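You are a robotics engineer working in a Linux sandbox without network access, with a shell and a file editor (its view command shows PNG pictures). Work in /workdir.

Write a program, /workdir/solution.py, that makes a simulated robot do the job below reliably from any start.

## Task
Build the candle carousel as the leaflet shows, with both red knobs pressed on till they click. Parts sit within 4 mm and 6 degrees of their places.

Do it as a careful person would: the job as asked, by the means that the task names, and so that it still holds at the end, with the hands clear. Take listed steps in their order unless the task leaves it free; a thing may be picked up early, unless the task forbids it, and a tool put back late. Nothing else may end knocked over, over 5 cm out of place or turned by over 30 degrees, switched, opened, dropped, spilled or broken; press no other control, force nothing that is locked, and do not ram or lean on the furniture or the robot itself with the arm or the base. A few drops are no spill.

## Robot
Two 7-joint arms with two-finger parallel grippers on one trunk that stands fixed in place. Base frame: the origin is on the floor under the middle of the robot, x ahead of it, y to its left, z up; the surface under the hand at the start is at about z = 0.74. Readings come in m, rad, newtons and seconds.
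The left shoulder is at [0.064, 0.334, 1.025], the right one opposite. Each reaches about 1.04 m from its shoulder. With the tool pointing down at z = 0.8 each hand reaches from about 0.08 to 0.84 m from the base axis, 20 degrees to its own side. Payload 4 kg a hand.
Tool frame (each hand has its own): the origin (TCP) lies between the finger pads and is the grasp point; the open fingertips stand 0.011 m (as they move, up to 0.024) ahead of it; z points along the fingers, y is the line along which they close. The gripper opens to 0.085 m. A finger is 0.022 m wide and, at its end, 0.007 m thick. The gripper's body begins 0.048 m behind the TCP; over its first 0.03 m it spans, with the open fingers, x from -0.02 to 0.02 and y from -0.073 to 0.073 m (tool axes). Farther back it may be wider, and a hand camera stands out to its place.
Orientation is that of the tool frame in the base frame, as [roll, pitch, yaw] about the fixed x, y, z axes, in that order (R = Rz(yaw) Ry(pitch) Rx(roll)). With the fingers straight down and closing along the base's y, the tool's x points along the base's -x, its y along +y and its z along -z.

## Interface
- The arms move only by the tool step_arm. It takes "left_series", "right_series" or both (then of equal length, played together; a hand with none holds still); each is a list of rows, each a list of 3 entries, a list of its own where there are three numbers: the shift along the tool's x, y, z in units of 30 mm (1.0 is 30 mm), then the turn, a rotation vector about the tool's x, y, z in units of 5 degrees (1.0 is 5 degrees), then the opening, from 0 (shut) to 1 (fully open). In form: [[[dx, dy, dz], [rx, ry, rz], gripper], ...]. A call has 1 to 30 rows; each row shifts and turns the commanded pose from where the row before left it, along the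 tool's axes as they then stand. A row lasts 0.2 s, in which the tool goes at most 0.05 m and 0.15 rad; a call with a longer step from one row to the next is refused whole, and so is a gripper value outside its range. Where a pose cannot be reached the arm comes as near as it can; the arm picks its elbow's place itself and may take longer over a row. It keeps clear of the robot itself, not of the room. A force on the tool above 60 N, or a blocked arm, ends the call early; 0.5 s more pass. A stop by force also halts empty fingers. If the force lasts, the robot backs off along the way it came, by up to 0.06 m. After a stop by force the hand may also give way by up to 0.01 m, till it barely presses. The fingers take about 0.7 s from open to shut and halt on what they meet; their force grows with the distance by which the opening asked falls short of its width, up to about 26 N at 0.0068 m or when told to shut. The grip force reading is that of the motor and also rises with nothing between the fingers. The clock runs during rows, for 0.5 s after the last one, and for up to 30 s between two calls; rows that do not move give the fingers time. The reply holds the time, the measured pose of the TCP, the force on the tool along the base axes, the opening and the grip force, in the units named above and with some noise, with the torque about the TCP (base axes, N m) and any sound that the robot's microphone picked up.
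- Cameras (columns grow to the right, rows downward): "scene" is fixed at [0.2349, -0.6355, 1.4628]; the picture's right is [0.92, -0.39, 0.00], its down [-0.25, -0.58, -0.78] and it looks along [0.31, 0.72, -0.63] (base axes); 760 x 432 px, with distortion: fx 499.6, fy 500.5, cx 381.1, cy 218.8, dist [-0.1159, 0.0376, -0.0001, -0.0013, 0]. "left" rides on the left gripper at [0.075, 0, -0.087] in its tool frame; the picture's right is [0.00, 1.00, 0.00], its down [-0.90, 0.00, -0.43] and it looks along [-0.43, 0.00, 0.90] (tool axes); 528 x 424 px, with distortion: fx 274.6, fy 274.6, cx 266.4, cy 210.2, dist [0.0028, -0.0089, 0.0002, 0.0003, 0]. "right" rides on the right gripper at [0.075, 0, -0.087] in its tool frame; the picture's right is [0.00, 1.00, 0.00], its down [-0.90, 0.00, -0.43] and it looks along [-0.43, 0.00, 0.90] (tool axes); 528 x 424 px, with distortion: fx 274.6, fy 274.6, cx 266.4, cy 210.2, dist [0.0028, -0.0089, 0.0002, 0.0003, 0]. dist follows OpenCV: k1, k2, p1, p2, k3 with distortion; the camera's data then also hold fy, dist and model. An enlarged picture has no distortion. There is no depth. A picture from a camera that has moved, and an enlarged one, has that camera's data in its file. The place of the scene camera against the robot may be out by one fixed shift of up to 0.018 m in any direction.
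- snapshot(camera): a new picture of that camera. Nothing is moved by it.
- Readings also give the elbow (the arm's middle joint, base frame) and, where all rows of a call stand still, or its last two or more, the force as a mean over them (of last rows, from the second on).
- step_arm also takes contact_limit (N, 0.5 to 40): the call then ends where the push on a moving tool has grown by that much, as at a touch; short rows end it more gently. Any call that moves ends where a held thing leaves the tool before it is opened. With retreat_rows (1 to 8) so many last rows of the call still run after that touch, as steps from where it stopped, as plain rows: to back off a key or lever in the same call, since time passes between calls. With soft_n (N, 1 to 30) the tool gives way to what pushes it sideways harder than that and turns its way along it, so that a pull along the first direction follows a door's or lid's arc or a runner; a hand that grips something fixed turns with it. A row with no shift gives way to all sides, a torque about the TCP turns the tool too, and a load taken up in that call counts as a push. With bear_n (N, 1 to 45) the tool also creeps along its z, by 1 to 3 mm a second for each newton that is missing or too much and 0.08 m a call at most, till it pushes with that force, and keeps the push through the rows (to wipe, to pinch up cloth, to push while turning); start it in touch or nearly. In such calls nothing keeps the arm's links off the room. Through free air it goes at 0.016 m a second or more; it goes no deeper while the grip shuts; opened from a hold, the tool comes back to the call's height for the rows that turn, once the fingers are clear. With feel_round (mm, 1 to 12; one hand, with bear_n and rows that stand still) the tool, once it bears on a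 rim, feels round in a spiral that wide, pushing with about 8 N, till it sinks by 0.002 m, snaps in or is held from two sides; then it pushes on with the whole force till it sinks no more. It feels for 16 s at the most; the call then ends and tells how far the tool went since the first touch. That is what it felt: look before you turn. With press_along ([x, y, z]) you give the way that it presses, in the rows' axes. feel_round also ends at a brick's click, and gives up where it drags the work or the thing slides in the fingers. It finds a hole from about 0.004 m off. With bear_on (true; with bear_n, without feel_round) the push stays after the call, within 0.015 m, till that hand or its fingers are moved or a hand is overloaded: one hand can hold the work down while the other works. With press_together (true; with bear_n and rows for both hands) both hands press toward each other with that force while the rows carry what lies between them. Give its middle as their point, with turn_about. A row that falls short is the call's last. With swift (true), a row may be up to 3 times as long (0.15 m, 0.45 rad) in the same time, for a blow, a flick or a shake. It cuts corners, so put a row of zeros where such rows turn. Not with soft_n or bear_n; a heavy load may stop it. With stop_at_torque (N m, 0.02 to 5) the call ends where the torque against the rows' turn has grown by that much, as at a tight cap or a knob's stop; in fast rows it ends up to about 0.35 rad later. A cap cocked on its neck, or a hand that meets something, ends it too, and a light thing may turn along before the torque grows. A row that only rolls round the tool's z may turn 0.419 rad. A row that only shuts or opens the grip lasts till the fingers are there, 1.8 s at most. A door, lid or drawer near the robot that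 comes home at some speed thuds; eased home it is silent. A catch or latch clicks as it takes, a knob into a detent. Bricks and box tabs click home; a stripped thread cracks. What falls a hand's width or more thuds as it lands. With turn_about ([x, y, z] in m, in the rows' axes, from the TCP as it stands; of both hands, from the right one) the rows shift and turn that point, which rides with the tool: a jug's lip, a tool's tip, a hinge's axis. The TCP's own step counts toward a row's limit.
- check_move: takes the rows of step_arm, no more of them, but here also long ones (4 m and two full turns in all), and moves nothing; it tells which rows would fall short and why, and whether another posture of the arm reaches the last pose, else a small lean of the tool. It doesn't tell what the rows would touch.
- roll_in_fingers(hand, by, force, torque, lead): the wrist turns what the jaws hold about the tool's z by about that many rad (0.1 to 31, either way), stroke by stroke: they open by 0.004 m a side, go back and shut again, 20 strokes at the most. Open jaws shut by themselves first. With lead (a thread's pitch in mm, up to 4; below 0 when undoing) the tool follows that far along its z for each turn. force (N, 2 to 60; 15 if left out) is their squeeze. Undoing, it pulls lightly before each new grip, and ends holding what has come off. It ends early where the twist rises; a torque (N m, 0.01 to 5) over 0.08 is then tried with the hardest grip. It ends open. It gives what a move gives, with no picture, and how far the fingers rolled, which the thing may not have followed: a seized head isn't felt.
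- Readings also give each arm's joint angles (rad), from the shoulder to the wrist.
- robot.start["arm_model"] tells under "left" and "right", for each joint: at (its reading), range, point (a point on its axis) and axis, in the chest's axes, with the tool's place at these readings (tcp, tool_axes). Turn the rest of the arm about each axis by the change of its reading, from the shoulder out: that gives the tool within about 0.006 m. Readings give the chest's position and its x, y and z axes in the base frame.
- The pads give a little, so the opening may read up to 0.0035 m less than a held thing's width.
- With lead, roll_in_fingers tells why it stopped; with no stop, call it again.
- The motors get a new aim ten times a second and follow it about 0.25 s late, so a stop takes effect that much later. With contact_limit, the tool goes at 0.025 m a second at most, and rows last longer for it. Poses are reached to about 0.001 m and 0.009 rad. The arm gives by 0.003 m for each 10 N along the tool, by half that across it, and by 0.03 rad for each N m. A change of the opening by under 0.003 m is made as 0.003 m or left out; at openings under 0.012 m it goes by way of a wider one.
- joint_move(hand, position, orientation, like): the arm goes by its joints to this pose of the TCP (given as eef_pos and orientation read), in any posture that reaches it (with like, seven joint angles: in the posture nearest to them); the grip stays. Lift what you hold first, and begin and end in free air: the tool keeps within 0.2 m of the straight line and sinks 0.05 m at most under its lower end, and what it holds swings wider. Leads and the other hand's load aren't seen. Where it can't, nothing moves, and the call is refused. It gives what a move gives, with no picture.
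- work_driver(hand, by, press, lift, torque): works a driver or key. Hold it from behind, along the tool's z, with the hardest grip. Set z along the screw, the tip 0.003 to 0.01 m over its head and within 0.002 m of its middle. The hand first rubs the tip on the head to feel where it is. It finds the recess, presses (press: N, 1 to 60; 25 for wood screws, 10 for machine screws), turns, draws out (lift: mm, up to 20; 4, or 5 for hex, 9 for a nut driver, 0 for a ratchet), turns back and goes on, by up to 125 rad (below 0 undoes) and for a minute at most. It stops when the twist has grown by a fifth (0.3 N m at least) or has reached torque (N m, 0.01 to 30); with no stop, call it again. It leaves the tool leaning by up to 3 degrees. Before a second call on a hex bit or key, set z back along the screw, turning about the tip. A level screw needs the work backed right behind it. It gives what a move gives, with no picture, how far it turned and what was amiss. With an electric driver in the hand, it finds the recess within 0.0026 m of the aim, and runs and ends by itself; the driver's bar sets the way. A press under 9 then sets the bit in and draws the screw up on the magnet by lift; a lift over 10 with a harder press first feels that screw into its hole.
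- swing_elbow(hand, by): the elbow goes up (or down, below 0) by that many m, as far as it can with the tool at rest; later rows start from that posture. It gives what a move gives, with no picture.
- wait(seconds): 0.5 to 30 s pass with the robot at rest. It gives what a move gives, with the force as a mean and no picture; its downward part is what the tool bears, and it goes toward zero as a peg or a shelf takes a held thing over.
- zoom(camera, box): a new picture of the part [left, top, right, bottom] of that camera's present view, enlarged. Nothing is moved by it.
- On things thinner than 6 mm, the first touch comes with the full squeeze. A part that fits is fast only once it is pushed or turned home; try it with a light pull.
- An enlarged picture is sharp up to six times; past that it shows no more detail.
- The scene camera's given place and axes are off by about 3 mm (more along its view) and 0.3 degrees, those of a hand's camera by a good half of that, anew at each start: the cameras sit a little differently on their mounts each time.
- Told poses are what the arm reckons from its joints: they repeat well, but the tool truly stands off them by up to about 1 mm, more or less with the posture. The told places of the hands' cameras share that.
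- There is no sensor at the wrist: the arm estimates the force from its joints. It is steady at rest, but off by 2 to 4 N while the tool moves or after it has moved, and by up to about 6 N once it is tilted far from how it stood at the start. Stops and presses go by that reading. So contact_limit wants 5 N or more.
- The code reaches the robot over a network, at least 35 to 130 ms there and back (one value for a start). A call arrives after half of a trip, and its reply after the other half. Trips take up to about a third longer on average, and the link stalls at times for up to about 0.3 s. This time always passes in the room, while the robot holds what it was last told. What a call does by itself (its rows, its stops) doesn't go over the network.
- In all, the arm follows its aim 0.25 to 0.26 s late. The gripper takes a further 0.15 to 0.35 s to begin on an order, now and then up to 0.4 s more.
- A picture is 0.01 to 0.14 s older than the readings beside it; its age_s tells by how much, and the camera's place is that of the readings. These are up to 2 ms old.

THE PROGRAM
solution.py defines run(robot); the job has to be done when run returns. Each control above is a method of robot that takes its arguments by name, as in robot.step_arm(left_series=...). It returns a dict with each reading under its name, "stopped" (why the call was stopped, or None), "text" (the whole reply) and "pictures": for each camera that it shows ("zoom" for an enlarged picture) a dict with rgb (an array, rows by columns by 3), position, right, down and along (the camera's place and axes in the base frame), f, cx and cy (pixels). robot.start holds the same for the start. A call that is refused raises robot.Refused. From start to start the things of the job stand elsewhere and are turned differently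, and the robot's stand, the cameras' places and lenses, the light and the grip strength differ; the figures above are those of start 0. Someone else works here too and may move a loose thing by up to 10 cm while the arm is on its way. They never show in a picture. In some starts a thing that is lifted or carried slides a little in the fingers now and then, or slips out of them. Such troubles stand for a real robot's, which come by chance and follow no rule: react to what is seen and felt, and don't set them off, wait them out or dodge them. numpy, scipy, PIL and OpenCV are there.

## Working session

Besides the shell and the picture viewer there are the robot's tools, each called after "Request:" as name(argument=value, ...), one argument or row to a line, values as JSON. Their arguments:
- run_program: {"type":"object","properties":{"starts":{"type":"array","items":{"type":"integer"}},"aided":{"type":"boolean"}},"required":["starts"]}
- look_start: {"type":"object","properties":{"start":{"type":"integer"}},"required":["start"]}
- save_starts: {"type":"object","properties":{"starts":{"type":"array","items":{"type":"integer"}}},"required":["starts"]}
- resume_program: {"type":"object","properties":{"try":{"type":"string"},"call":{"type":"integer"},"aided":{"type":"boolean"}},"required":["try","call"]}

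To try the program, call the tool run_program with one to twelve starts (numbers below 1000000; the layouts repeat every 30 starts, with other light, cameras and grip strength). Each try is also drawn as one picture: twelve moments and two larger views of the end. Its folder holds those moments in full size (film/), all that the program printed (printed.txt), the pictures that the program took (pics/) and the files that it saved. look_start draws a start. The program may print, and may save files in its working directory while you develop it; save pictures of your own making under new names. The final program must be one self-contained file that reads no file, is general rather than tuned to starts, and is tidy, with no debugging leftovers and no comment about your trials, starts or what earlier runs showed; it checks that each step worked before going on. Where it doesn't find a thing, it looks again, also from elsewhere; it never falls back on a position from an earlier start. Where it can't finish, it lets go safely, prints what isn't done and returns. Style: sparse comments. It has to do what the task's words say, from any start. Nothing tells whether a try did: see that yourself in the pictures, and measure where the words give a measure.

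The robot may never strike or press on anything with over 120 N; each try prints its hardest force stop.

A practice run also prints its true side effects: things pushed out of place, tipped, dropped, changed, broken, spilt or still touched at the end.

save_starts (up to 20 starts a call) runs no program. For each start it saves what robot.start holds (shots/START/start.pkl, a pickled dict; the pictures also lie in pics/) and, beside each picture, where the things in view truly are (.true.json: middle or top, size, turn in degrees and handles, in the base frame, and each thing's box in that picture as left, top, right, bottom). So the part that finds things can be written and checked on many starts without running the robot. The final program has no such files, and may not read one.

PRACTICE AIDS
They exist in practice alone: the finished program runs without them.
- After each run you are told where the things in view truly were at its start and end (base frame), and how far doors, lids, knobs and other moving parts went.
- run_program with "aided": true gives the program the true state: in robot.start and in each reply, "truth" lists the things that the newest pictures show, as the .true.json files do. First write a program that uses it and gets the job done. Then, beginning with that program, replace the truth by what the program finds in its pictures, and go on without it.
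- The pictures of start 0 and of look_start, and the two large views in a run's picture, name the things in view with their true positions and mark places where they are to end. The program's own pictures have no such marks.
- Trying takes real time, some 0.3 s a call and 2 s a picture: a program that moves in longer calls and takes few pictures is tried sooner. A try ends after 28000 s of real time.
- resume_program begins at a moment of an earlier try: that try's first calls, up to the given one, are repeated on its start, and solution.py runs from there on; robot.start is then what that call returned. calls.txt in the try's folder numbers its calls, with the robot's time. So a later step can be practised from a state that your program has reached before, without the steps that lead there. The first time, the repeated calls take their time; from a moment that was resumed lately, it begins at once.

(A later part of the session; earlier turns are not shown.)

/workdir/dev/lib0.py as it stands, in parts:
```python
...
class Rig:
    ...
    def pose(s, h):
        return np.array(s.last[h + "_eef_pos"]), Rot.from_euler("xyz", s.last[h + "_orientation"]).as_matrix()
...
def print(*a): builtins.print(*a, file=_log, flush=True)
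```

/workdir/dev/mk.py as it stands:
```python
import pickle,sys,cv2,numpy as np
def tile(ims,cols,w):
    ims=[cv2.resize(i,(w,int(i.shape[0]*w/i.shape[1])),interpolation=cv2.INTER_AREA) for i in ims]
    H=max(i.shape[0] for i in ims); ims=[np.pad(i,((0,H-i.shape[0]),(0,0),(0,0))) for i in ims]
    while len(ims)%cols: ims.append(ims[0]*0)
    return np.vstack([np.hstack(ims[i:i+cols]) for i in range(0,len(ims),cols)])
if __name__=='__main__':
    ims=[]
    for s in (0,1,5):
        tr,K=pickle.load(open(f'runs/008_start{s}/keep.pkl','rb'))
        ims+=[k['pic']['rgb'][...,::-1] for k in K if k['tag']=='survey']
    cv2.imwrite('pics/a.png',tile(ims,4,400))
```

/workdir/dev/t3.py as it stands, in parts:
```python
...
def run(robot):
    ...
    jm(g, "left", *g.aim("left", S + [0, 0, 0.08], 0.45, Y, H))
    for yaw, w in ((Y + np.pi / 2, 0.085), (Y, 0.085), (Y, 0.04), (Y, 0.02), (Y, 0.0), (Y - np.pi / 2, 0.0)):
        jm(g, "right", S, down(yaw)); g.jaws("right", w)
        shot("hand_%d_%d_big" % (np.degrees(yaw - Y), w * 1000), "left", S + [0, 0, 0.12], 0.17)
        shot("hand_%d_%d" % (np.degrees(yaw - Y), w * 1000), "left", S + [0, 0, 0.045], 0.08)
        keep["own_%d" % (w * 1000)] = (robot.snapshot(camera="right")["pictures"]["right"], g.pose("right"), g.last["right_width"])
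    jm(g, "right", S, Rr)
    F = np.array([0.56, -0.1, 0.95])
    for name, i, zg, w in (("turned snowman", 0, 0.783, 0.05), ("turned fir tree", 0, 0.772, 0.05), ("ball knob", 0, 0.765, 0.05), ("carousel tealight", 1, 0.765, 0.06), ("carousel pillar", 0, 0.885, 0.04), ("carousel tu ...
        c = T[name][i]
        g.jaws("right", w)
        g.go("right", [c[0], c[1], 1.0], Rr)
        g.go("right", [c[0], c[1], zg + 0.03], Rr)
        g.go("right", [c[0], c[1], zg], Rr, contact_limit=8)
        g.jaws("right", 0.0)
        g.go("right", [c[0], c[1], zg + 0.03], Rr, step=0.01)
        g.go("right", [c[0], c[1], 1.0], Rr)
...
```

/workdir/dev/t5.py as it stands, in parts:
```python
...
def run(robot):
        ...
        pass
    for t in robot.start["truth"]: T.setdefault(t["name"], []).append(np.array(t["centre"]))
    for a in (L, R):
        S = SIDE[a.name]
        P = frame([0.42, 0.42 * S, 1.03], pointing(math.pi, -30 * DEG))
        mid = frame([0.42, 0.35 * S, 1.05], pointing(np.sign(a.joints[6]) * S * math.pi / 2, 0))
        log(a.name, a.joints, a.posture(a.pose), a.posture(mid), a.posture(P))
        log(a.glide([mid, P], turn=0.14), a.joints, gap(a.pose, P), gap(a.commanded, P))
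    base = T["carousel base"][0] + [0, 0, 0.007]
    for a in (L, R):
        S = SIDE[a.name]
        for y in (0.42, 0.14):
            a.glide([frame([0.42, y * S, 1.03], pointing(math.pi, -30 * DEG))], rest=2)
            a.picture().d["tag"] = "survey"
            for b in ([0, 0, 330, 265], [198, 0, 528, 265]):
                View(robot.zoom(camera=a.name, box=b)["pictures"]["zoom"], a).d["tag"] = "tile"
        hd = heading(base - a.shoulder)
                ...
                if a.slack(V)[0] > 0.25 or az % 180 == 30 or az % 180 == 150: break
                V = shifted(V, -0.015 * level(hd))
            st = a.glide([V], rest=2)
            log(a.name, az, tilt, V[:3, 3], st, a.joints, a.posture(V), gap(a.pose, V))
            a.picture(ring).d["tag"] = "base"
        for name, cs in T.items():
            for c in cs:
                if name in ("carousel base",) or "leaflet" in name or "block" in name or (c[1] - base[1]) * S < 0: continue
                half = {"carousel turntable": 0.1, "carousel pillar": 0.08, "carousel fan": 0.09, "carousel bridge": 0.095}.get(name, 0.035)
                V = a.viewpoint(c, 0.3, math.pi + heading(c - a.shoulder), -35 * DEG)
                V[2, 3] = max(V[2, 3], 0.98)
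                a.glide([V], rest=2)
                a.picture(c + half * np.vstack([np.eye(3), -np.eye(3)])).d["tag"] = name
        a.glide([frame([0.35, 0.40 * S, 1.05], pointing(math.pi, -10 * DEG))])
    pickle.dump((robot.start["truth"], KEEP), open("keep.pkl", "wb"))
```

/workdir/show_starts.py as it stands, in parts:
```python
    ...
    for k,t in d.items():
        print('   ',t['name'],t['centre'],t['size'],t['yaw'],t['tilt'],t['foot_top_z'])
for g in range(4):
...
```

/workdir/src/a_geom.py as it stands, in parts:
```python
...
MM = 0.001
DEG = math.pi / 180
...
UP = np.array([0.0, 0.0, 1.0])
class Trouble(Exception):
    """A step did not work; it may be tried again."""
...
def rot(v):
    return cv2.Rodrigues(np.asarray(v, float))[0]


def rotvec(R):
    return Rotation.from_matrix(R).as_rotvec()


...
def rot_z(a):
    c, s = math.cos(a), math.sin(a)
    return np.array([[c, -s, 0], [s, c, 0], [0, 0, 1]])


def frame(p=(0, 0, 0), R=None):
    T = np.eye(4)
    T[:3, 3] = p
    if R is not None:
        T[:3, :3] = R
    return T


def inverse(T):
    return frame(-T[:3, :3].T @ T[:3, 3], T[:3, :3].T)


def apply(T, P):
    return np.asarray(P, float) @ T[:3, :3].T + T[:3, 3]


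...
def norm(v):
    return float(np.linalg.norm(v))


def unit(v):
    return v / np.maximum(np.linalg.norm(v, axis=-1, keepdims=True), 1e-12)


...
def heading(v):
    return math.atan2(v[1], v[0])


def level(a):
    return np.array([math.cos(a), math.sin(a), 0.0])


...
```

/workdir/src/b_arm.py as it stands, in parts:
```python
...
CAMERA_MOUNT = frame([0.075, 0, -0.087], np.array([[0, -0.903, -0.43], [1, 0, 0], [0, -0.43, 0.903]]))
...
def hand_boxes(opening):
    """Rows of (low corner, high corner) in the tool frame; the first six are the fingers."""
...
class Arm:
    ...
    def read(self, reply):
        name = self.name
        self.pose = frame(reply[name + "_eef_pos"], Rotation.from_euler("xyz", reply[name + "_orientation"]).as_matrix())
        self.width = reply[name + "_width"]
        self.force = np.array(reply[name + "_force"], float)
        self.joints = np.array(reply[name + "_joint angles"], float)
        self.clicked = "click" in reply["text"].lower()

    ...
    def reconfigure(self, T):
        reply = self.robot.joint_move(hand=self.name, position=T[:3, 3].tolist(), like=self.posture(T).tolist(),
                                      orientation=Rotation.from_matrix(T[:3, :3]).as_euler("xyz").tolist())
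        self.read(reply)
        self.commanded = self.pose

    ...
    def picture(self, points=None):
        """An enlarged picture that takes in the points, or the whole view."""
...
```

View /workdir/pics/a.png

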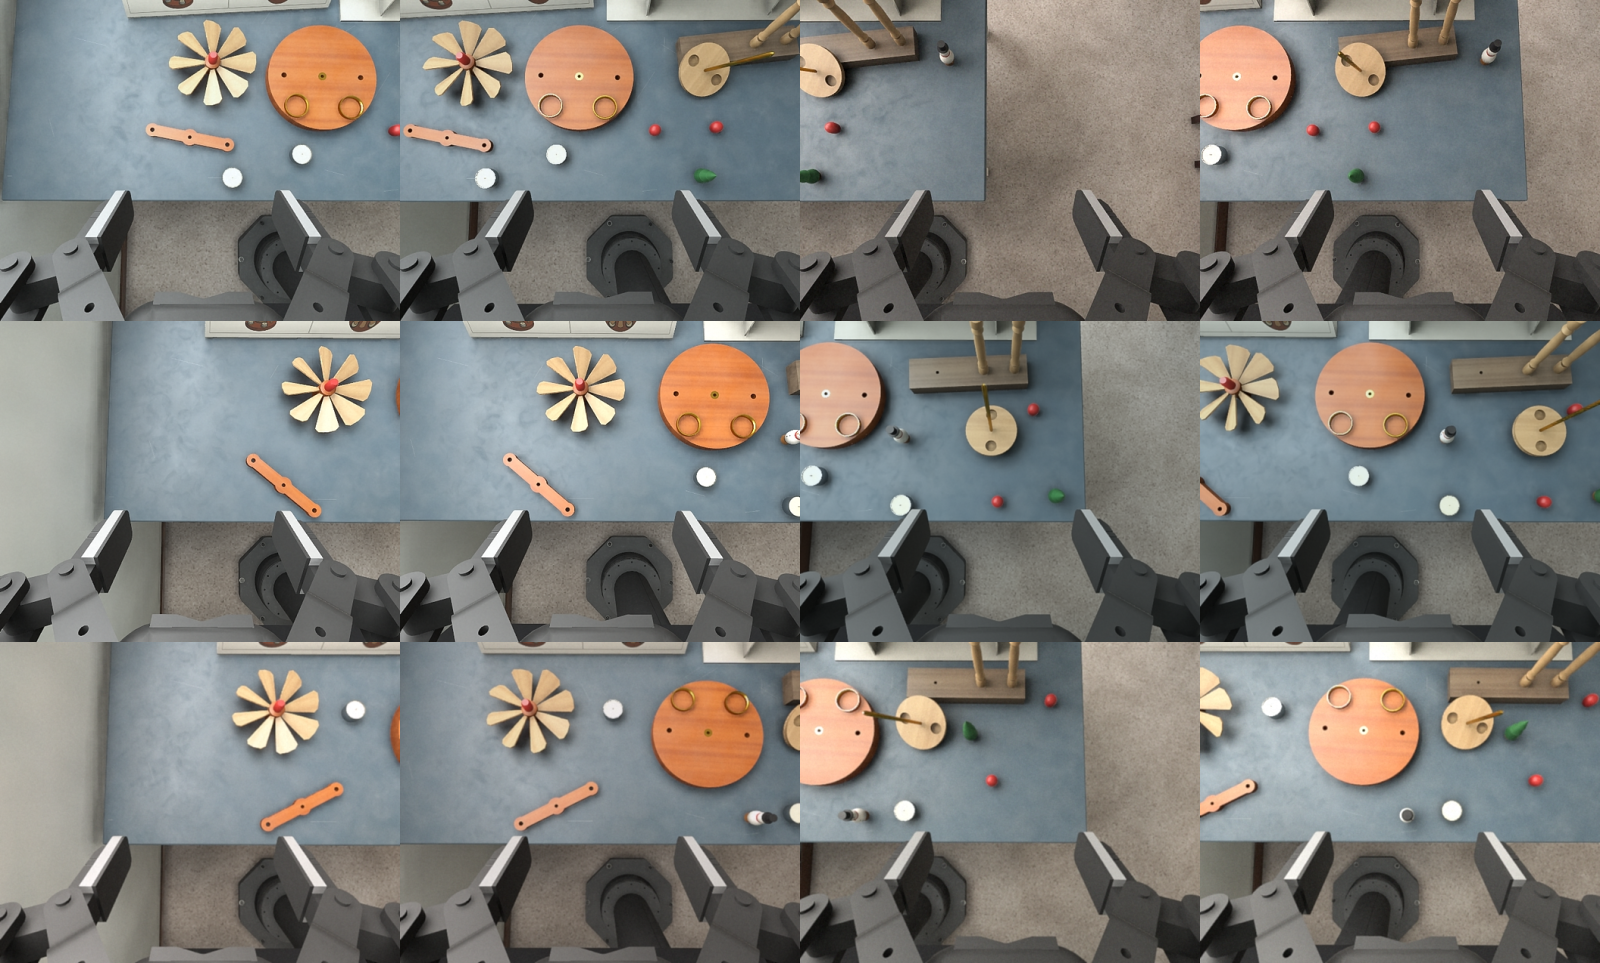

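```bash
cd /workdir; cat > src/c_models.py <<'E'
# ---------------------------------------------------------------- shapes of the parts

RED, GREEN, WOOD, WHITE, DARK, ANY = range(6)


class Shape:
    """A part as turned pieces and prisms, in mm about the middle of its underside."""

    def __init__(self, name):
        self.name = name
        self.bands = np.zeros((0, 6))
        self.boxes = np.zeros((0, 2, 3))
        self.edges = np.zeros((0, 14))
        self.skin = np.zeros((0, 7))

    def add_edges(self, P, tangent, before, after, convex, sharp, keep=None):
        rows = np.column_stack(np.broadcast_arrays(*P.T, *np.transpose(tangent), *np.transpose(before),
                                                   *np.transpose(after), convex, sharp))
        self.edges = np.vstack([self.edges, rows if keep is None else rows[keep(P / MM)]])

    def add_skin(self, P, normal, colour):
        self.skin = np.vstack([self.skin, np.column_stack(np.broadcast_arrays(*P.T, *np.transpose(normal), colour))])

    @staticmethod
    def spokes(radius, spacing):
        n = max(8, int(2 * math.pi * radius / spacing))
        a = np.arange(n) * 2 * math.pi / n
        return np.column_stack([np.cos(a), np.sin(a), 0 * a])

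    def turn(self, profile, at=(0, 0), keep=None, spacing=4 * MM):
        """profile: (radius, height, colour of the band that follows) from below, round the outside, to the top."""
        centre = np.array([*at, 0]) * MM
        rz = np.array([p[:2] for p in profile]) * MM
        step = np.diff(rz, axis=0)
        normals = unit(step[:, ::-1] * [1, -1])
        colours = []
        for i, (a, b, n) in enumerate(zip(rz, rz[1:], normals)):
            colours.append(profile[i][2] if len(profile[i]) > 2 else colours[-1])
            self.bands = np.vstack([self.bands, [*centre[:2], *a, *b]])
            count = math.ceil(norm(b - a) / spacing)
            for r, z in a + np.outer((np.arange(count) + 0.5) / count, b - a):
                out = self.spokes(r, spacing)
                self.add_skin(centre + r * out + z * UP, n[0] * out + n[1] * UP, colours[-1])
            if i and a[0] > 0:
                m, out = normals[i - 1], self.spokes(a[0], min(2 * MM + a[0] / 50, a[0] / 6))
                sharp = m @ n < math.cos(40 * DEG) or colours[-1] != colours[-2]
                self.add_edges(centre + a[0] * out + a[1] * UP, np.cross(UP, out), m[0] * out + m[1] * UP,
                               n[0] * out + n[1] * UP, m[0] * n[1] - m[1] * n[0] > 0, sharp, keep)
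        return self

    def hole(self, x, y, z, radius, facing=1):
        out = self.spokes(radius, radius / 7)
        P = (np.array([x, y, z]) + radius * out) * MM
        self.add_edges(P, np.cross(UP, out), facing * UP, facing * UP, False, True)
        return self

    def line(self, a, b, before, after):
        a, b = np.array(a) * MM, np.array(b) * MM
        count = math.ceil(norm(b - a) / (2 * MM))
        self.add_edges(a + np.outer((np.arange(count) + 0.5) / count, b - a), unit(b - a), before, after, True, True)
        return self

    def bar(self, length, width, height, colour, stretches):
        self.boxes = np.vstack([self.boxes, np.array([[[-length / 2, -width / 2, 0], [length / 2, width / 2, height]]]) * MM])
        x, y = np.meshgrid(np.linspace(2, length - 2, length // 5) - length / 2, np.linspace(2, width - 2, width // 5) - width / 2)
        for z, facing in ((0, -1), (height, 1)):
            self.add_skin(np.column_stack([x.ravel(), y.ravel(), x.ravel() * 0 + z]) * MM, facing * UP, colour)
            for side in (-1, 1):
                for a, b in stretches:
                    self.line((a, side * width / 2, z), (b, side * width / 2, z), facing * UP, (0, side, 0))
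        return self

    def outline(self, eye):
        """Points and directions of the edges that face an eye, and the points lifted off the surface."""
        P, tangent, before, after = (self.edges[:, i:i + 3] for i in (0, 3, 6, 9))
        a, b = ((eye - P) * before).sum(1) > 0, ((eye - P) * after).sum(1) > 0
        shown = np.where(a & b, self.edges[:, 13], (a != b) * self.edges[:, 12]) > 0
        found = [(P[shown], tangent[shown], unit(before + after + 0.01 * unit(eye - P))[shown])]
        for x, y, r0, z0, r1, z1 in self.bands:
            length, rho = math.hypot(r1 - r0, z1 - z0), math.hypot(eye[0] - x, eye[1] - y)
            nr, nz = (z1 - z0) / length, (r0 - r1) / length
            offset = nr * r0 + nz * (z0 - eye[2])
            if nr > 0 and abs(offset) < nr * rho:
                count = math.ceil(length / (1.5 * MM))
                t = (np.arange(count)[:, None] + 0.5) / count
                for side in (-1, 1):
                    out = level(heading(eye - [x, y, 0]) + side * math.acos(offset / (nr * rho)))
                    start, run = np.array([x, y, z0]) + r0 * out, (r1 - r0) * out + (z1 - z0) * UP
                    found.append((start + t * run, np.tile(run / length, (count, 1)), np.tile(nr * out + nz * UP, (count, 1))))
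        P, tangent, normal = map(np.vstack, zip(*found))
        return P, tangent, P + 0.3 * MM * normal

    def hides(self, P, eye):
        """Which points the shape hides from an eye."""
        x, y, r0, z0, r1, z1 = self.bands.T[:, :, None]
        rise = np.where(abs(z1 - z0) < 1e-6, 1e-5, z1 - z0)
        d, slope = eye - P, (r1 - r0) / rise
        px, py, r = P[:, 0] - x, P[:, 1] - y, r0 + slope * (P[:, 2] - z0)
        a = d[:, 0] ** 2 + d[:, 1] ** 2 - (slope * d[:, 2]) ** 2
        b = px * d[:, 0] + py * d[:, 1] - r * slope * d[:, 2]
        with np.errstate(invalid="ignore", divide="ignore"):
            root = np.sqrt(b * b - a * (px * px + py * py - r * r))
            t = (np.array([root, -root]) - b) / a
            along = (P[:, 2] + t * d[:, 2] - z0) / rise
            hit = (t > 0) & (t < 1) & (along >= 0) & (along <= 1)
        return hit.any((0, 1)) | boxes_hide(self.boxes, P, eye)


def boxes_hide(boxes, P, eye):
    t = (boxes[:, :, None] - P) / (eye - P + 1e-12)
    near, far = t.min(1).max(-1), t.max(1).min(-1)
    return ((near < far) & (far > 0) & (near < 1)).any(0)


def arc(radius, middle, first, last, count):
    return [(math.sqrt(radius ** 2 - (z - middle) ** 2), z) for z in np.linspace(first, last, count)]


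BASE_TOP, POST_X, RING_X, RING_Y = 0.020, 0.075, 0.052, -0.062
DISC_TOP, POCKET_Y, POCKET_DEPTH = 0.028, 0.030, 0.0065
SHOULDER, PILLAR_TOP, SPINDLE_TOP, SOCKET = 0.133, 0.153, 0.184, 0.013

BASE = Shape("base").turn([(0, 0, WOOD), (106, 0), (106, 20), (0, 20)], spacing=8 * MM).hole(0, 0, 20, 3.25)
TURNTABLE = Shape("turntable").turn([(0, 0, ANY), (2, 0), (3, 2), (3, 13), (11, 13), (11, 18, WOOD), (48, 18), (48, 28),
                                     (3, 28), (3, 180), (0.8, 184), (0, 184)])
BRIDGE = Shape("bridge").bar(150, 22, 10, WOOD, [(-68, -12), (12, 68)])
BRIDGE.turn([(0, 0, WOOD), (16, 0), (16, 10), (0, 10)], keep=lambda P: abs(P[:, 1]) > 11).hole(0, 0, 10, 3.5)
for _side in (-1, 1):
    BASE.turn([(23, 20, ANY), (23, 26), (21, 26), (20.3, 20)], at=(52 * _side, -62)).hole(75 * _side, 0, 20, 5.25)
    TURNTABLE.hole(0, 30 * _side, 28, 10.5)
    BRIDGE.turn([(0, 0, WOOD), (13, 0), (13, 10), (0, 10)], at=(75 * _side, 0),
                keep=lambda P: (abs(P[:, 1]) > 11) | (abs(P[:, 0]) > 75)).hole(75 * _side, 0, 10, 4.3)
_FOOT = [(0, 0, WOOD), (9, 0), (10, 1)]
TREE = Shape("tree").turn(_FOOT + [(10, 9, GREEN), (14.5, 9), (8, 27), (12, 27), (5.5, 43), (8.5, 43), (0.5, 62), (0, 62)],
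                          spacing=3 * MM)
SNOWMAN = Shape("snowman").turn(
    _FOOT + [(10, 9), (9, 9, WHITE)] + arc(13.5, 19, 11.5, 27.5, 7) + [(7.8, 30, RED), (9, 30), (9, 33), (7.6, 33, WHITE)]
    + arc(9.7, 39, 35, 43.5, 5) + [(7, 45.5, DARK), (10.5, 45.5), (10.5, 47), (7, 47), (7, 58), (0, 58)], spacing=3 * MM)
TEALIGHT = Shape("tealight").turn([(0, 0, ANY), (19, 0), (19, 16, WHITE), (0, 16)])
PILLAR = Shape("pillar").turn([(0, 0, WOOD), (3.5, 0), (5, 2), (5, 13), (9.5, 13), (9.5, 25), (6.5, 29), (9, 35), (6.6, 41),
                               (8, 58), (8, 90), (6.6, 105), (9, 111), (6.5, 117), (9.5, 121), (9.5, 133), (4, 133),
                               (4, 150), (2.4, 153), (0, 153)])
KNOB = Shape("knob").turn([(0, 0, RED), (8.5, 0), (10.3, 2.5), (11, 6), (11, 13), (10.2, 16), (8.2, 19), (4.8, 21.3), (0, 22.3)],
                          spacing=2.5 * MM).hole(0, 0, 0, 5.3, facing=-1)
FAN = Shape("fan").turn([(0, 0, ANY), (15, 0), (15, 30, WOOD), (9, 30, RED), (9, 46), (6.5, 50), (0, 50)], spacing=3 * MM)
BLOCK = Shape("block").bar(230, 60, 22, ANY, [(-115, 115)])


E
cat > src/d_vision.py <<'E'
# ---------------------------------------------------------------- measuring in pictures

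class View:
    def __init__(self, picture, arm):
        self.arm, self.tool = arm, arm.pose
        self.rgb = picture["rgb"]
        self.f, self.centre = picture["f"], np.array([picture["cx"], picture["cy"]])
        axes = Rotation.from_matrix(np.column_stack([picture[k] for k in ("right", "down", "along")])).as_matrix()
        self.told = frame(picture["position"], axes)
        self.hand = hand_boxes(arm.width)[:7] + np.array([[-1.5], [1.5]]) * MM
        self.tones = np.sqrt(self.rgb.astype(np.float32) / 255 + 0.05)
        self.blurred = {}

    @property
    def camera(self):
        return self.told @ self.arm.camera_error

    def project(self, P):
        """Pixels of points, and the size of a pixel there."""
        Q = apply(inverse(self.camera), P)
        size = np.maximum(Q[..., 2], 0.01) / self.f
        return Q[..., :2] / size[..., None] + self.centre, size

    def rays(self, uv):
        d = (np.asarray(uv, float) - self.centre) / self.f
        return np.concatenate([d, np.ones_like(d[..., :1])], -1) @ self.camera[:3, :3].T

    def at_height(self, uv, z):
        eye, d = self.camera[:3, 3], self.rays(uv)
        return eye + d * ((z - eye[2]) / d[..., 2])[..., None]

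    def sees(self, P, things=()):
        """Which points are in the picture and hidden neither by the hand nor by the things."""
        uv, eye = self.project(P)[0], self.camera[:3, 3]
        seen = ((uv > 2) & (uv < np.array(self.rgb.shape[1::-1]) - 3)).all(1)
        for shape, T in [(None, self.tool)] + list(things):
            if seen.any():
                Q, e = apply(inverse(T), P[seen]), apply(inverse(T), eye)
                seen[seen] = ~(shape.hides(Q, e) if shape else boxes_hide(self.hand, Q, e))
        return seen

    def edges_of(self, shape, T, others):
        """Visible edge points of a shape and their normals in the picture."""
        P, tangent, lifted = shape.outline(apply(inverse(T), self.camera[:3, 3]))
        seen = self.sees(apply(T, lifted), [(shape, T), *others])
        P, tangent = apply(T, P[seen]), tangent[seen] @ T[:3, :3].T
        run = self.project(P + 1e-4 * tangent)[0] - self.project(P)[0]
        return P, unit(run[:, ::-1] * [1, -1])

    def contrast(self, uv, normal, offsets, blur):
        """Strength of an edge, 0 to 1, and its raw slope, at offsets across each point."""
        blur = round(blur, 1)
        if blur not in self.blurred:
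            self.blurred[blur] = cv2.GaussianBlur(self.tones, (0, 0), blur)
        step = max(1.0, blur)
        tangent = normal[:, ::-1] * [1, -1]
        at = uv[:, None] + offsets[:, None] * normal[:, None]

        def tone(shift):
            grid = (at + shift[:, None]).astype(np.float32)
            return cv2.remap(self.blurred[blur], grid, None, cv2.INTER_LINEAR, borderMode=cv2.BORDER_REPLICATE)
        across = sum(tone(step * (normal + k * tangent)) - tone(step * (k * tangent - normal)) for k in (-1.5, 0, 1.5)) / 3
        slope = np.linalg.norm(across, axis=-1)
        return slope ** 2 / (slope ** 2 + 0.05 ** 2), slope

    def match(self, P, normal, spread):
        """For each edge point the offset (m) to the likeliest edge within about spread, and its strength."""
        uv, size = self.project(P)
        window = max(spread / np.median(size), 1.0)
        blur = float(np.clip(window / 4, 0.7, 2.0))
        step = max(0.5, window / 8)
        offsets = np.arange(-math.ceil(2.5 * window / step), math.ceil(2.5 * window / step) + 1) * step
        strength, slope = self.contrast(uv, normal, offsets, blur)
        left, mid, right = slope[:, :-2], slope[:, 1:-1], slope[:, 2:]
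        merit = strength[:, 1:-1] * ((mid >= left) & (mid > right))
        best = (merit * np.exp(-0.5 * (offsets[1:-1] / window) ** 2)).argmax(1)
        left, mid, right, merit = (a[np.arange(len(P)), best] for a in (left, mid, right, merit))
        fraction = np.clip(0.5 * (left - right) / np.minimum(left - 2 * mid + right, -1e-6), -0.5, 0.5)
        return (offsets[best + 1] + fraction * step) * size, merit


def twisted(T, F, twist):
    """T moved by a shift and a turn given in the frame F."""
    return F @ frame(twist[:3], rot(twist[3:])) @ inverse(F) @ T


def fit(shape, T, views, give, F=None, others=(), spread=2 * MM):
    """Refines a pose on the edges in the views. give: how far (mm, degrees) it may be off along and about F's axes.

    Returns the pose and the share of its outline that the pictures bear out."""
    F, start = T if F is None else F, T
    give = np.array(give) * [MM, MM, MM, DEG, DEG, DEG]
    twist, support = np.zeros(6), 0.0
    spreads = np.geomspace(spread, 0.2 * MM, 8)
    for spread in spreads:
        A, b = np.diag(give ** -2.0), -twist / give ** 2
        borne, total = 0.0, 0
        for view in views:
            P, normal = view.edges_of(shape, T, others)
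            if len(P) < 8:
                continue
            offset, merit = view.match(P, normal, spread)
            size = view.project(P)[1]
            pixel, camera = float(np.median(size)), view.camera
            N = normal @ camera[:3, :2].T
            N = N - camera[:3, 2] * ((N * (P - camera[:3, 3])).sum(1) / (size * view.f))[:, None]
            J = np.hstack([N @ F[:3, :3], np.cross(P - F[:3, 3] - F[:3, :3] @ twist[:3], N) @ F[:3, :3]])
            weight = merit / (1 + (offset / max(spread, pixel)) ** 2)
            weight *= min(1, 40 / len(P)) / (max(0.15 * MM, 0.5 * pixel) ** 2 + (spread / 3) ** 2)
            A, b = A + J.T @ (J * weight[:, None]), b + J.T @ (weight * offset)
            borne += ((merit > 0.25) & (abs(offset) < max(0.45 * MM, 1.2 * pixel))).sum()
            total += len(P)
        twist = twist + np.linalg.solve(A, b)
        T, support = twisted(start, F, twist), borne / max(total, 1)
    return T, support


E
cat > dev/off.py <<'E'
import pickle,sys,glob,time
exec(''.join(open(f).read() for f in sorted(glob.glob('/workdir/src/[a-e]_*.py'))))
from mk import tile
np.set_printoptions(precision=2,suppress=True,linewidth=200)
class FakeArm:
    def __init__(s,n): s.name=n; s.camera_error=np.eye(4)
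def load(path):
    tr,K=pickle.load(open(path,'rb')); arms={h:FakeArm(h) for h in('left','right')}; V=[]
    for k in K:
        a=arms[k['hand']]; a.pose=k['pose']; a.width=k['width']; v=View(k['pic'],a); v.tag=k.get('tag'); v.k=k; V.append(v)
    return tr,V,arms
def draw(v,things,others=(),sc=1):
    im=cv2.resize(v.rgb[...,::-1],None,fx=sc,fy=sc,interpolation=cv2.INTER_CUBIC).copy()
    for s,T in things:
        P,n=v.edges_of(s,T,others)
        if len(P)==0: continue
        off,m=v.match(P,n,0.2*MM); uv,size=v.project(P)
        for (x,y),o,mm,z in zip(uv,off,m,size):
            ok=mm>0.25 and abs(o)<max(0.45*MM,1.2*z)
            cv2.circle(im,(int(((x+0.5)*sc-0.5)*16),int(((y+0.5)*sc-0.5)*16)),12,(0,255,0) if ok else (255,0,255),-1,cv2.LINE_AA,4)
    return im
NAMES={'carousel base':BASE,'carousel turntable':TURNTABLE,'turned fir tree':TREE,'turned snowman':SNOWMAN,'carousel pillar':PILLAR,'carousel bridge':BRIDGE,'carousel fan':FAN,'carousel tealight':TEALIGHT,'ball knob':KNOB,'spindle block':BLOCK}
def truth_pose(t): return frame([*t['centre'][:2],t['foot_top_z'][0]],rot_z(t['yaw']*DEG))
E
cat > dev/o1.py <<'E'
from off import *
for s in (0,1,5):
    tr,V,arms=load(f'../runs/008_start{s}/keep.pkl')
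    T0=truth_pose(tr[0]); ims=[]
    M=np.array([np.r_[(inverse(v.tool)@v.told)[:3,3]*1000,rotvec(CAMERA_MOUNT[:3,:3].T@(inverse(v.tool)@v.told)[:3,:3])/DEG] for v in V]); print('mount',M.mean(0),M.std(0))
    for v in V:
        if v.tag=='base':
            t=time.time()
            T,sup=fit(BASE,T0,[v],(5,5,5,1,1,3),spread=4*MM)
            T,sup=fit(BASE,T,[v],(5,5,5,1,1,3),spread=1*MM)
            if s==1: print(v.arm.name,(T[:3,3]-T0[:3,3])*1000,rotvec(T[:3,:3]@T0[:3,:3].T)/DEG,round(sup,2),round(time.time()-t,2))
            ims.append(draw(v,[(BASE,T)]))
    if s==1: cv2.imwrite('../pics/a.png',tile([ims[i] for i in(0,3,7,10,13,17)],3,528))
E
cd dev; python3 o1.py
```

```text
mount [ 75.31   0.08 -87.44  -0.03  -0.04   0.08] [0.34 0.27 0.34 0.05 0.03 0.04]
mount [ 75.14   0.25 -87.6    0.     0.04   0.01] [0.46 0.41 0.25 0.06 0.06 0.05]
left [ 0.38 -1.23 -0.14] [-0.2  -0.22 -0.11] 0.99 0.05
left [-0.03 -1.18 -0.41] [-0.13 -0.03 -0.13] 1.0 0.05
left [-0.12 -0.76 -0.74] [-0.01  0.08 -0.06] 0.97 0.06
left [ 0.58 -0.62 -0.16] [0.12 0.02 0.02] 0.94 0.06
left [-0.32 -1.03 -0.76] [-0.01  0.09 -0.09] 0.98 0.06
left [ 0.38 -1.32 -0.03] [-0.24 -0.22 -0.11] 0.99 0.05
left [ 0.17 -1.12  0.12] [-0.12 -0.21 -0.11] 0.95 0.06
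left [ 0.44 -0.69 -0.16] [ 0.1  -0.18 -0.03] 0.93 0.06
left [ 0.19 -1.29  0.09] [-0.1  -0.23 -0.09] 0.96 0.05
left [ 0.56 -1.05 -0.2 ] [-0.21 -0.21 -0.12] 0.99 0.05
right [0.81 0.42 1.26] [-0.14 -0.31  0.05] 0.98 0.05
right [-0.37  0.63  1.26] [-0.03 -0.21  0.06] 0.98 0.05
right [-1.03  0.34  0.93] [-0.01 -0.12  0.06] 0.97 0.05
right [-1.01 -1.01  0.01] [ 0.07 -0.08  0.1 ] 0.94 0.06
right [-1.23  0.13  1.02] [-0.02 -0.12  0.07] 0.96 0.06
right [1.04 0.36 1.21] [-0.19 -0.31  0.08] 0.97 0.05
right [ 1.19 -1.67  0.79] [ 0.02 -0.11  0.07] 0.96 0.06
right [ 0.22 -2.15 -0.1 ] [ 0.05 -0.07  0.1 ] 0.96 0.07
right [ 1.32 -1.5   0.64] [-0.   -0.14  0.03] 0.96 0.06
right [1.02 0.38 1.41] [-0.17 -0.34  0.06] 0.97 0.06
mount [ 75.06   0.27 -87.69  -0.01   0.07  -0.02] [0.53 0.39 0.26 0.08 0.07 0.04]
```

View /workdir/pics/a.png

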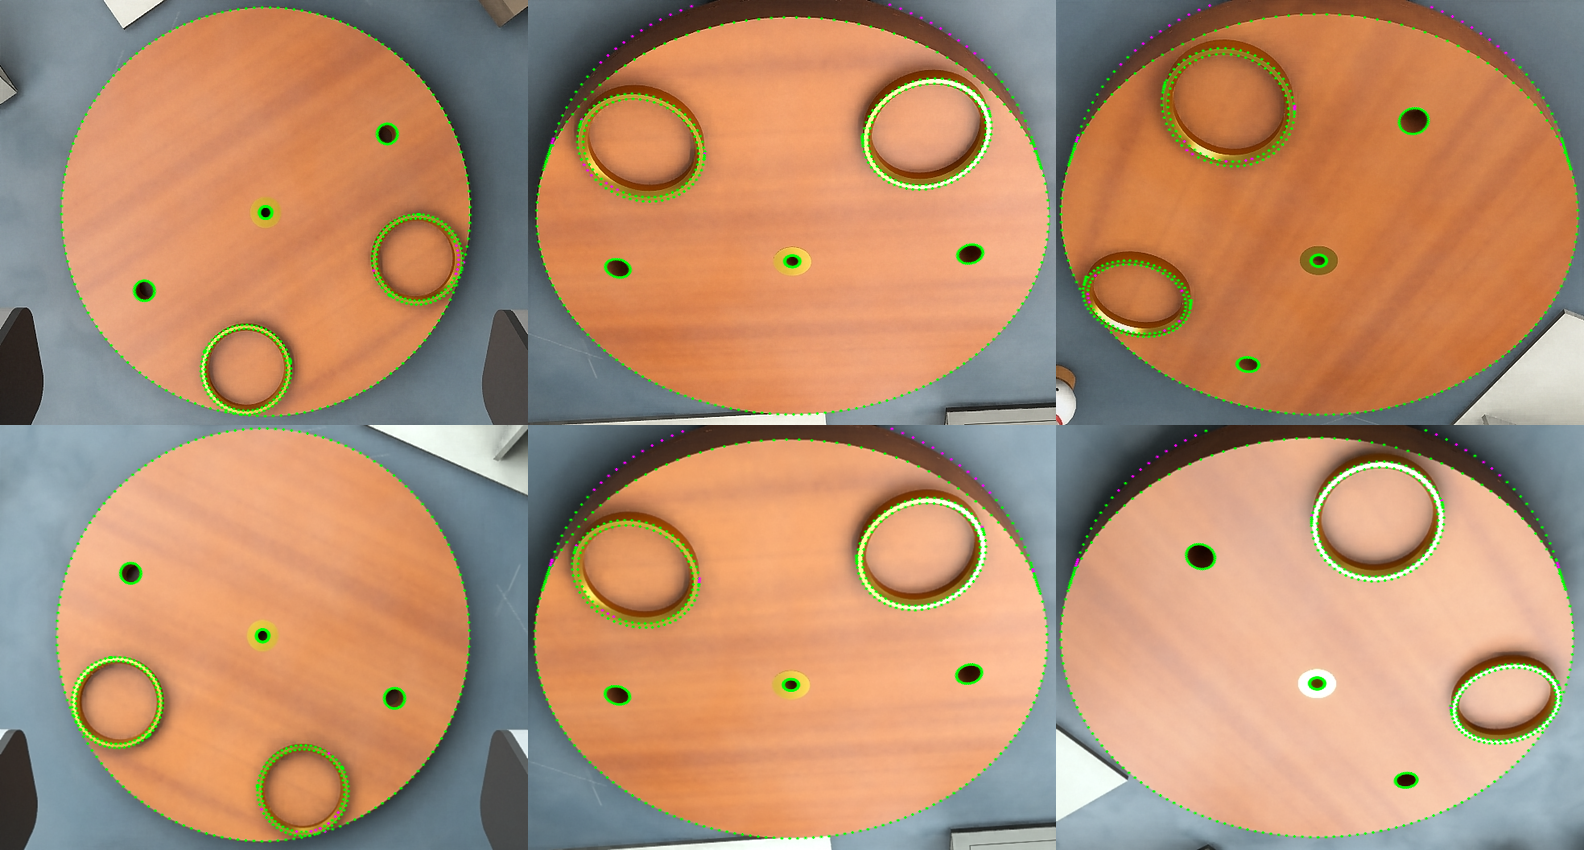

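```bash
cd /workdir; cat >> src/d_vision.py <<'E'
def calibrate(arm, views, base):
    """Finds how the hand camera sits on its mount from views of the base; returns the base's pose."""
    marks = np.array([level(a) * 0.09 + BASE_TOP * UP for a in np.arange(4) * math.pi / 2])
    seen = []
    for view in views:
        T, support = fit(BASE, base, [view], (6, 6, 4, 1, 1, 3), spread=4 * MM)
        T, support = fit(BASE, T, [view], (6, 6, 4, 1, 1, 3), spread=1 * MM)
        if support > 0.65:
            seen.append((view.told, apply(inverse(view.camera) @ T, marks)))
    if len(seen) < 4:
        raise Trouble("the base is not seen well enough to check the camera")

    def unpack(x):
        return frame(x[:3] * MM, rot(x[3:6] * MM)), twisted(base, base, x[6:] * MM)

    def residual(x):
        error, T = unpack(x)
        misses = [(apply(told @ error, P) - apply(T, marks)).ravel() / (0.6 * MM) for told, P in seen]
        return np.concatenate(misses + [x[:3] / 1.5, x[3:6] / 3, x[9:11] / 1.5])
    result = least_squares(residual, np.zeros(12), loss="soft_l1")
    if np.sqrt(np.mean(result.fun ** 2)) > 1.5:
        raise Trouble("the views of the base do not agree")
    arm.camera_error, T = unpack(result.x)
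    return T


E
cat > dev/o1.py <<'E'
from off import *
M=[]
for s in range(20):
    st=pickle.load(open(f'../shots/{s}/start.pkl','rb'))
    for h in('left','right'):
        a=FakeArm(h); Arm.read(a,st); v=View(st['pictures'][h],a); X=inverse(v.tool)@v.told
        M.append(np.r_[X[:3,3]*1000,rotvec(CAMERA_MOUNT[:3,:3].T@X[:3,:3])/DEG])
M=np.array(M); print(M[::2].mean(0),M[::2].std(0),M[1::2].mean(0),M[1::2].std(0))
for s in (0,1,5):
    tr,V,arms=load(f'../runs/008_start{s}/keep.pkl')
    T0=truth_pose(tr[0])
    for h,a in arms.items():
        vs=[v for v in V if v.tag=='base' and v.arm is a]
        B=calibrate(a,vs,T0); print(s,h,a.camera_error[:3,3]*1000,rotvec(a.camera_error[:3,:3])/DEG,'base',(B[:3,3]-T0[:3,3])*1000,rotvec(B[:3,:3]@T0[:3,:3].T)/DEG)
        E=[]
        for v in vs:
            T,sup=fit(BASE,B,[v],(5,5,5,1,1,3),spread=2*MM); E.append(np.r_[(T[:3,3]-B[:3,3])*1000,rotvec(T[:3,:3]@B[:3,:3].T)/DEG])
        print('    std',np.std(E,0),'max',np.abs(E).max(0))
        if s==1: print(np.array([(inverse(v.tool)@v.told)[:3,3]*1000 for v in vs]).T)
E
cd dev; python3 o1.py
```

```text
[ 75.18  -0.05 -88.09   0.01   0.     0.02] [0.44 0.4  0.18 0.05 0.06 0.06] [ 75.19   0.04 -87.34  -0.01  -0.     0.01] [0.36 0.45 0.17 0.05 0.06 0.05]
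0 left [-0.05 -0.81 -2.3 ] [-0.01  0.02  0.06] base [ 1.04 -0.24  0.24] [-0.01 -0.06 -0.07]
    std [0.16 0.14 0.15 0.05 0.06 0.02] max [0.35 0.33 0.25 0.11 0.15 0.03]
0 right [-0.02 -0.09 -2.02] [ 0.04 -0.09  0.12] base [ 0.86 -0.39  0.  ] [ 0.01 -0.04 -0.06]
    std [0.08 0.13 0.19 0.08 0.06 0.03] max [0.14 0.24 0.47 0.13 0.13 0.05]
1 left [ 0.37 -0.15 -0.76] [-0.09 -0.08 -0.21] base [ 0.1  -0.89  0.55] [-0.04 -0.05  0.07]
    std [0.12 0.14 0.21 0.03 0.06 0.02] max [0.21 0.25 0.36 0.08 0.13 0.03]
[[ 75.58  75.72  74.95  74.37  75.3   75.78  74.83  74.26  74.75  75.53]
 [  0.04  -0.24  -0.57  -0.59  -0.89   0.23   0.58   0.34   0.75  -0.07]
 [-87.91 -87.58 -87.9  -87.71 -87.95 -88.01 -87.95 -87.79 -87.9  -87.56]]
1 right [1.1  0.98 0.53] [-0.03 -0.06  0.01] base [ 0.11 -0.69  0.78] [-0.02 -0.09  0.03]
    std [0.14 0.11 0.19 0.07 0.06 0.02] max [0.25 0.26 0.34 0.11 0.17 0.04]
[[ 74.81  74.42  74.64  75.21  74.7   74.9   75.53  75.46  75.2   75.01]
 [  0.55  -0.09  -0.08  -0.47  -0.56   0.53   0.34  -0.16   0.51   0.29]
 [-87.38 -87.38 -87.5  -87.22 -87.4  -87.34 -87.4  -87.44 -87.4  -87.37]]
5 left [ 0.26 -1.55  1.14] [ 0.2  -0.05 -0.01] base [ 0.28 -1.39  1.15] [-0.06  0.03  0.4 ]
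    std [0.08 0.14 0.28 0.04 0.02 0.05] max [0.14 0.25 0.46 0.14 0.06 0.13]
5 right [-0.88  0.44 -0.17] [ 0.04 -0.03 -0.02] base [ 0.18 -0.6   0.34] [-0.04  0.    0.3 ]
    std [0.15 0.25 0.34 0.04 0.05 0.02] max [0.33 0.46 0.68 0.11 0.08 0.03]
```

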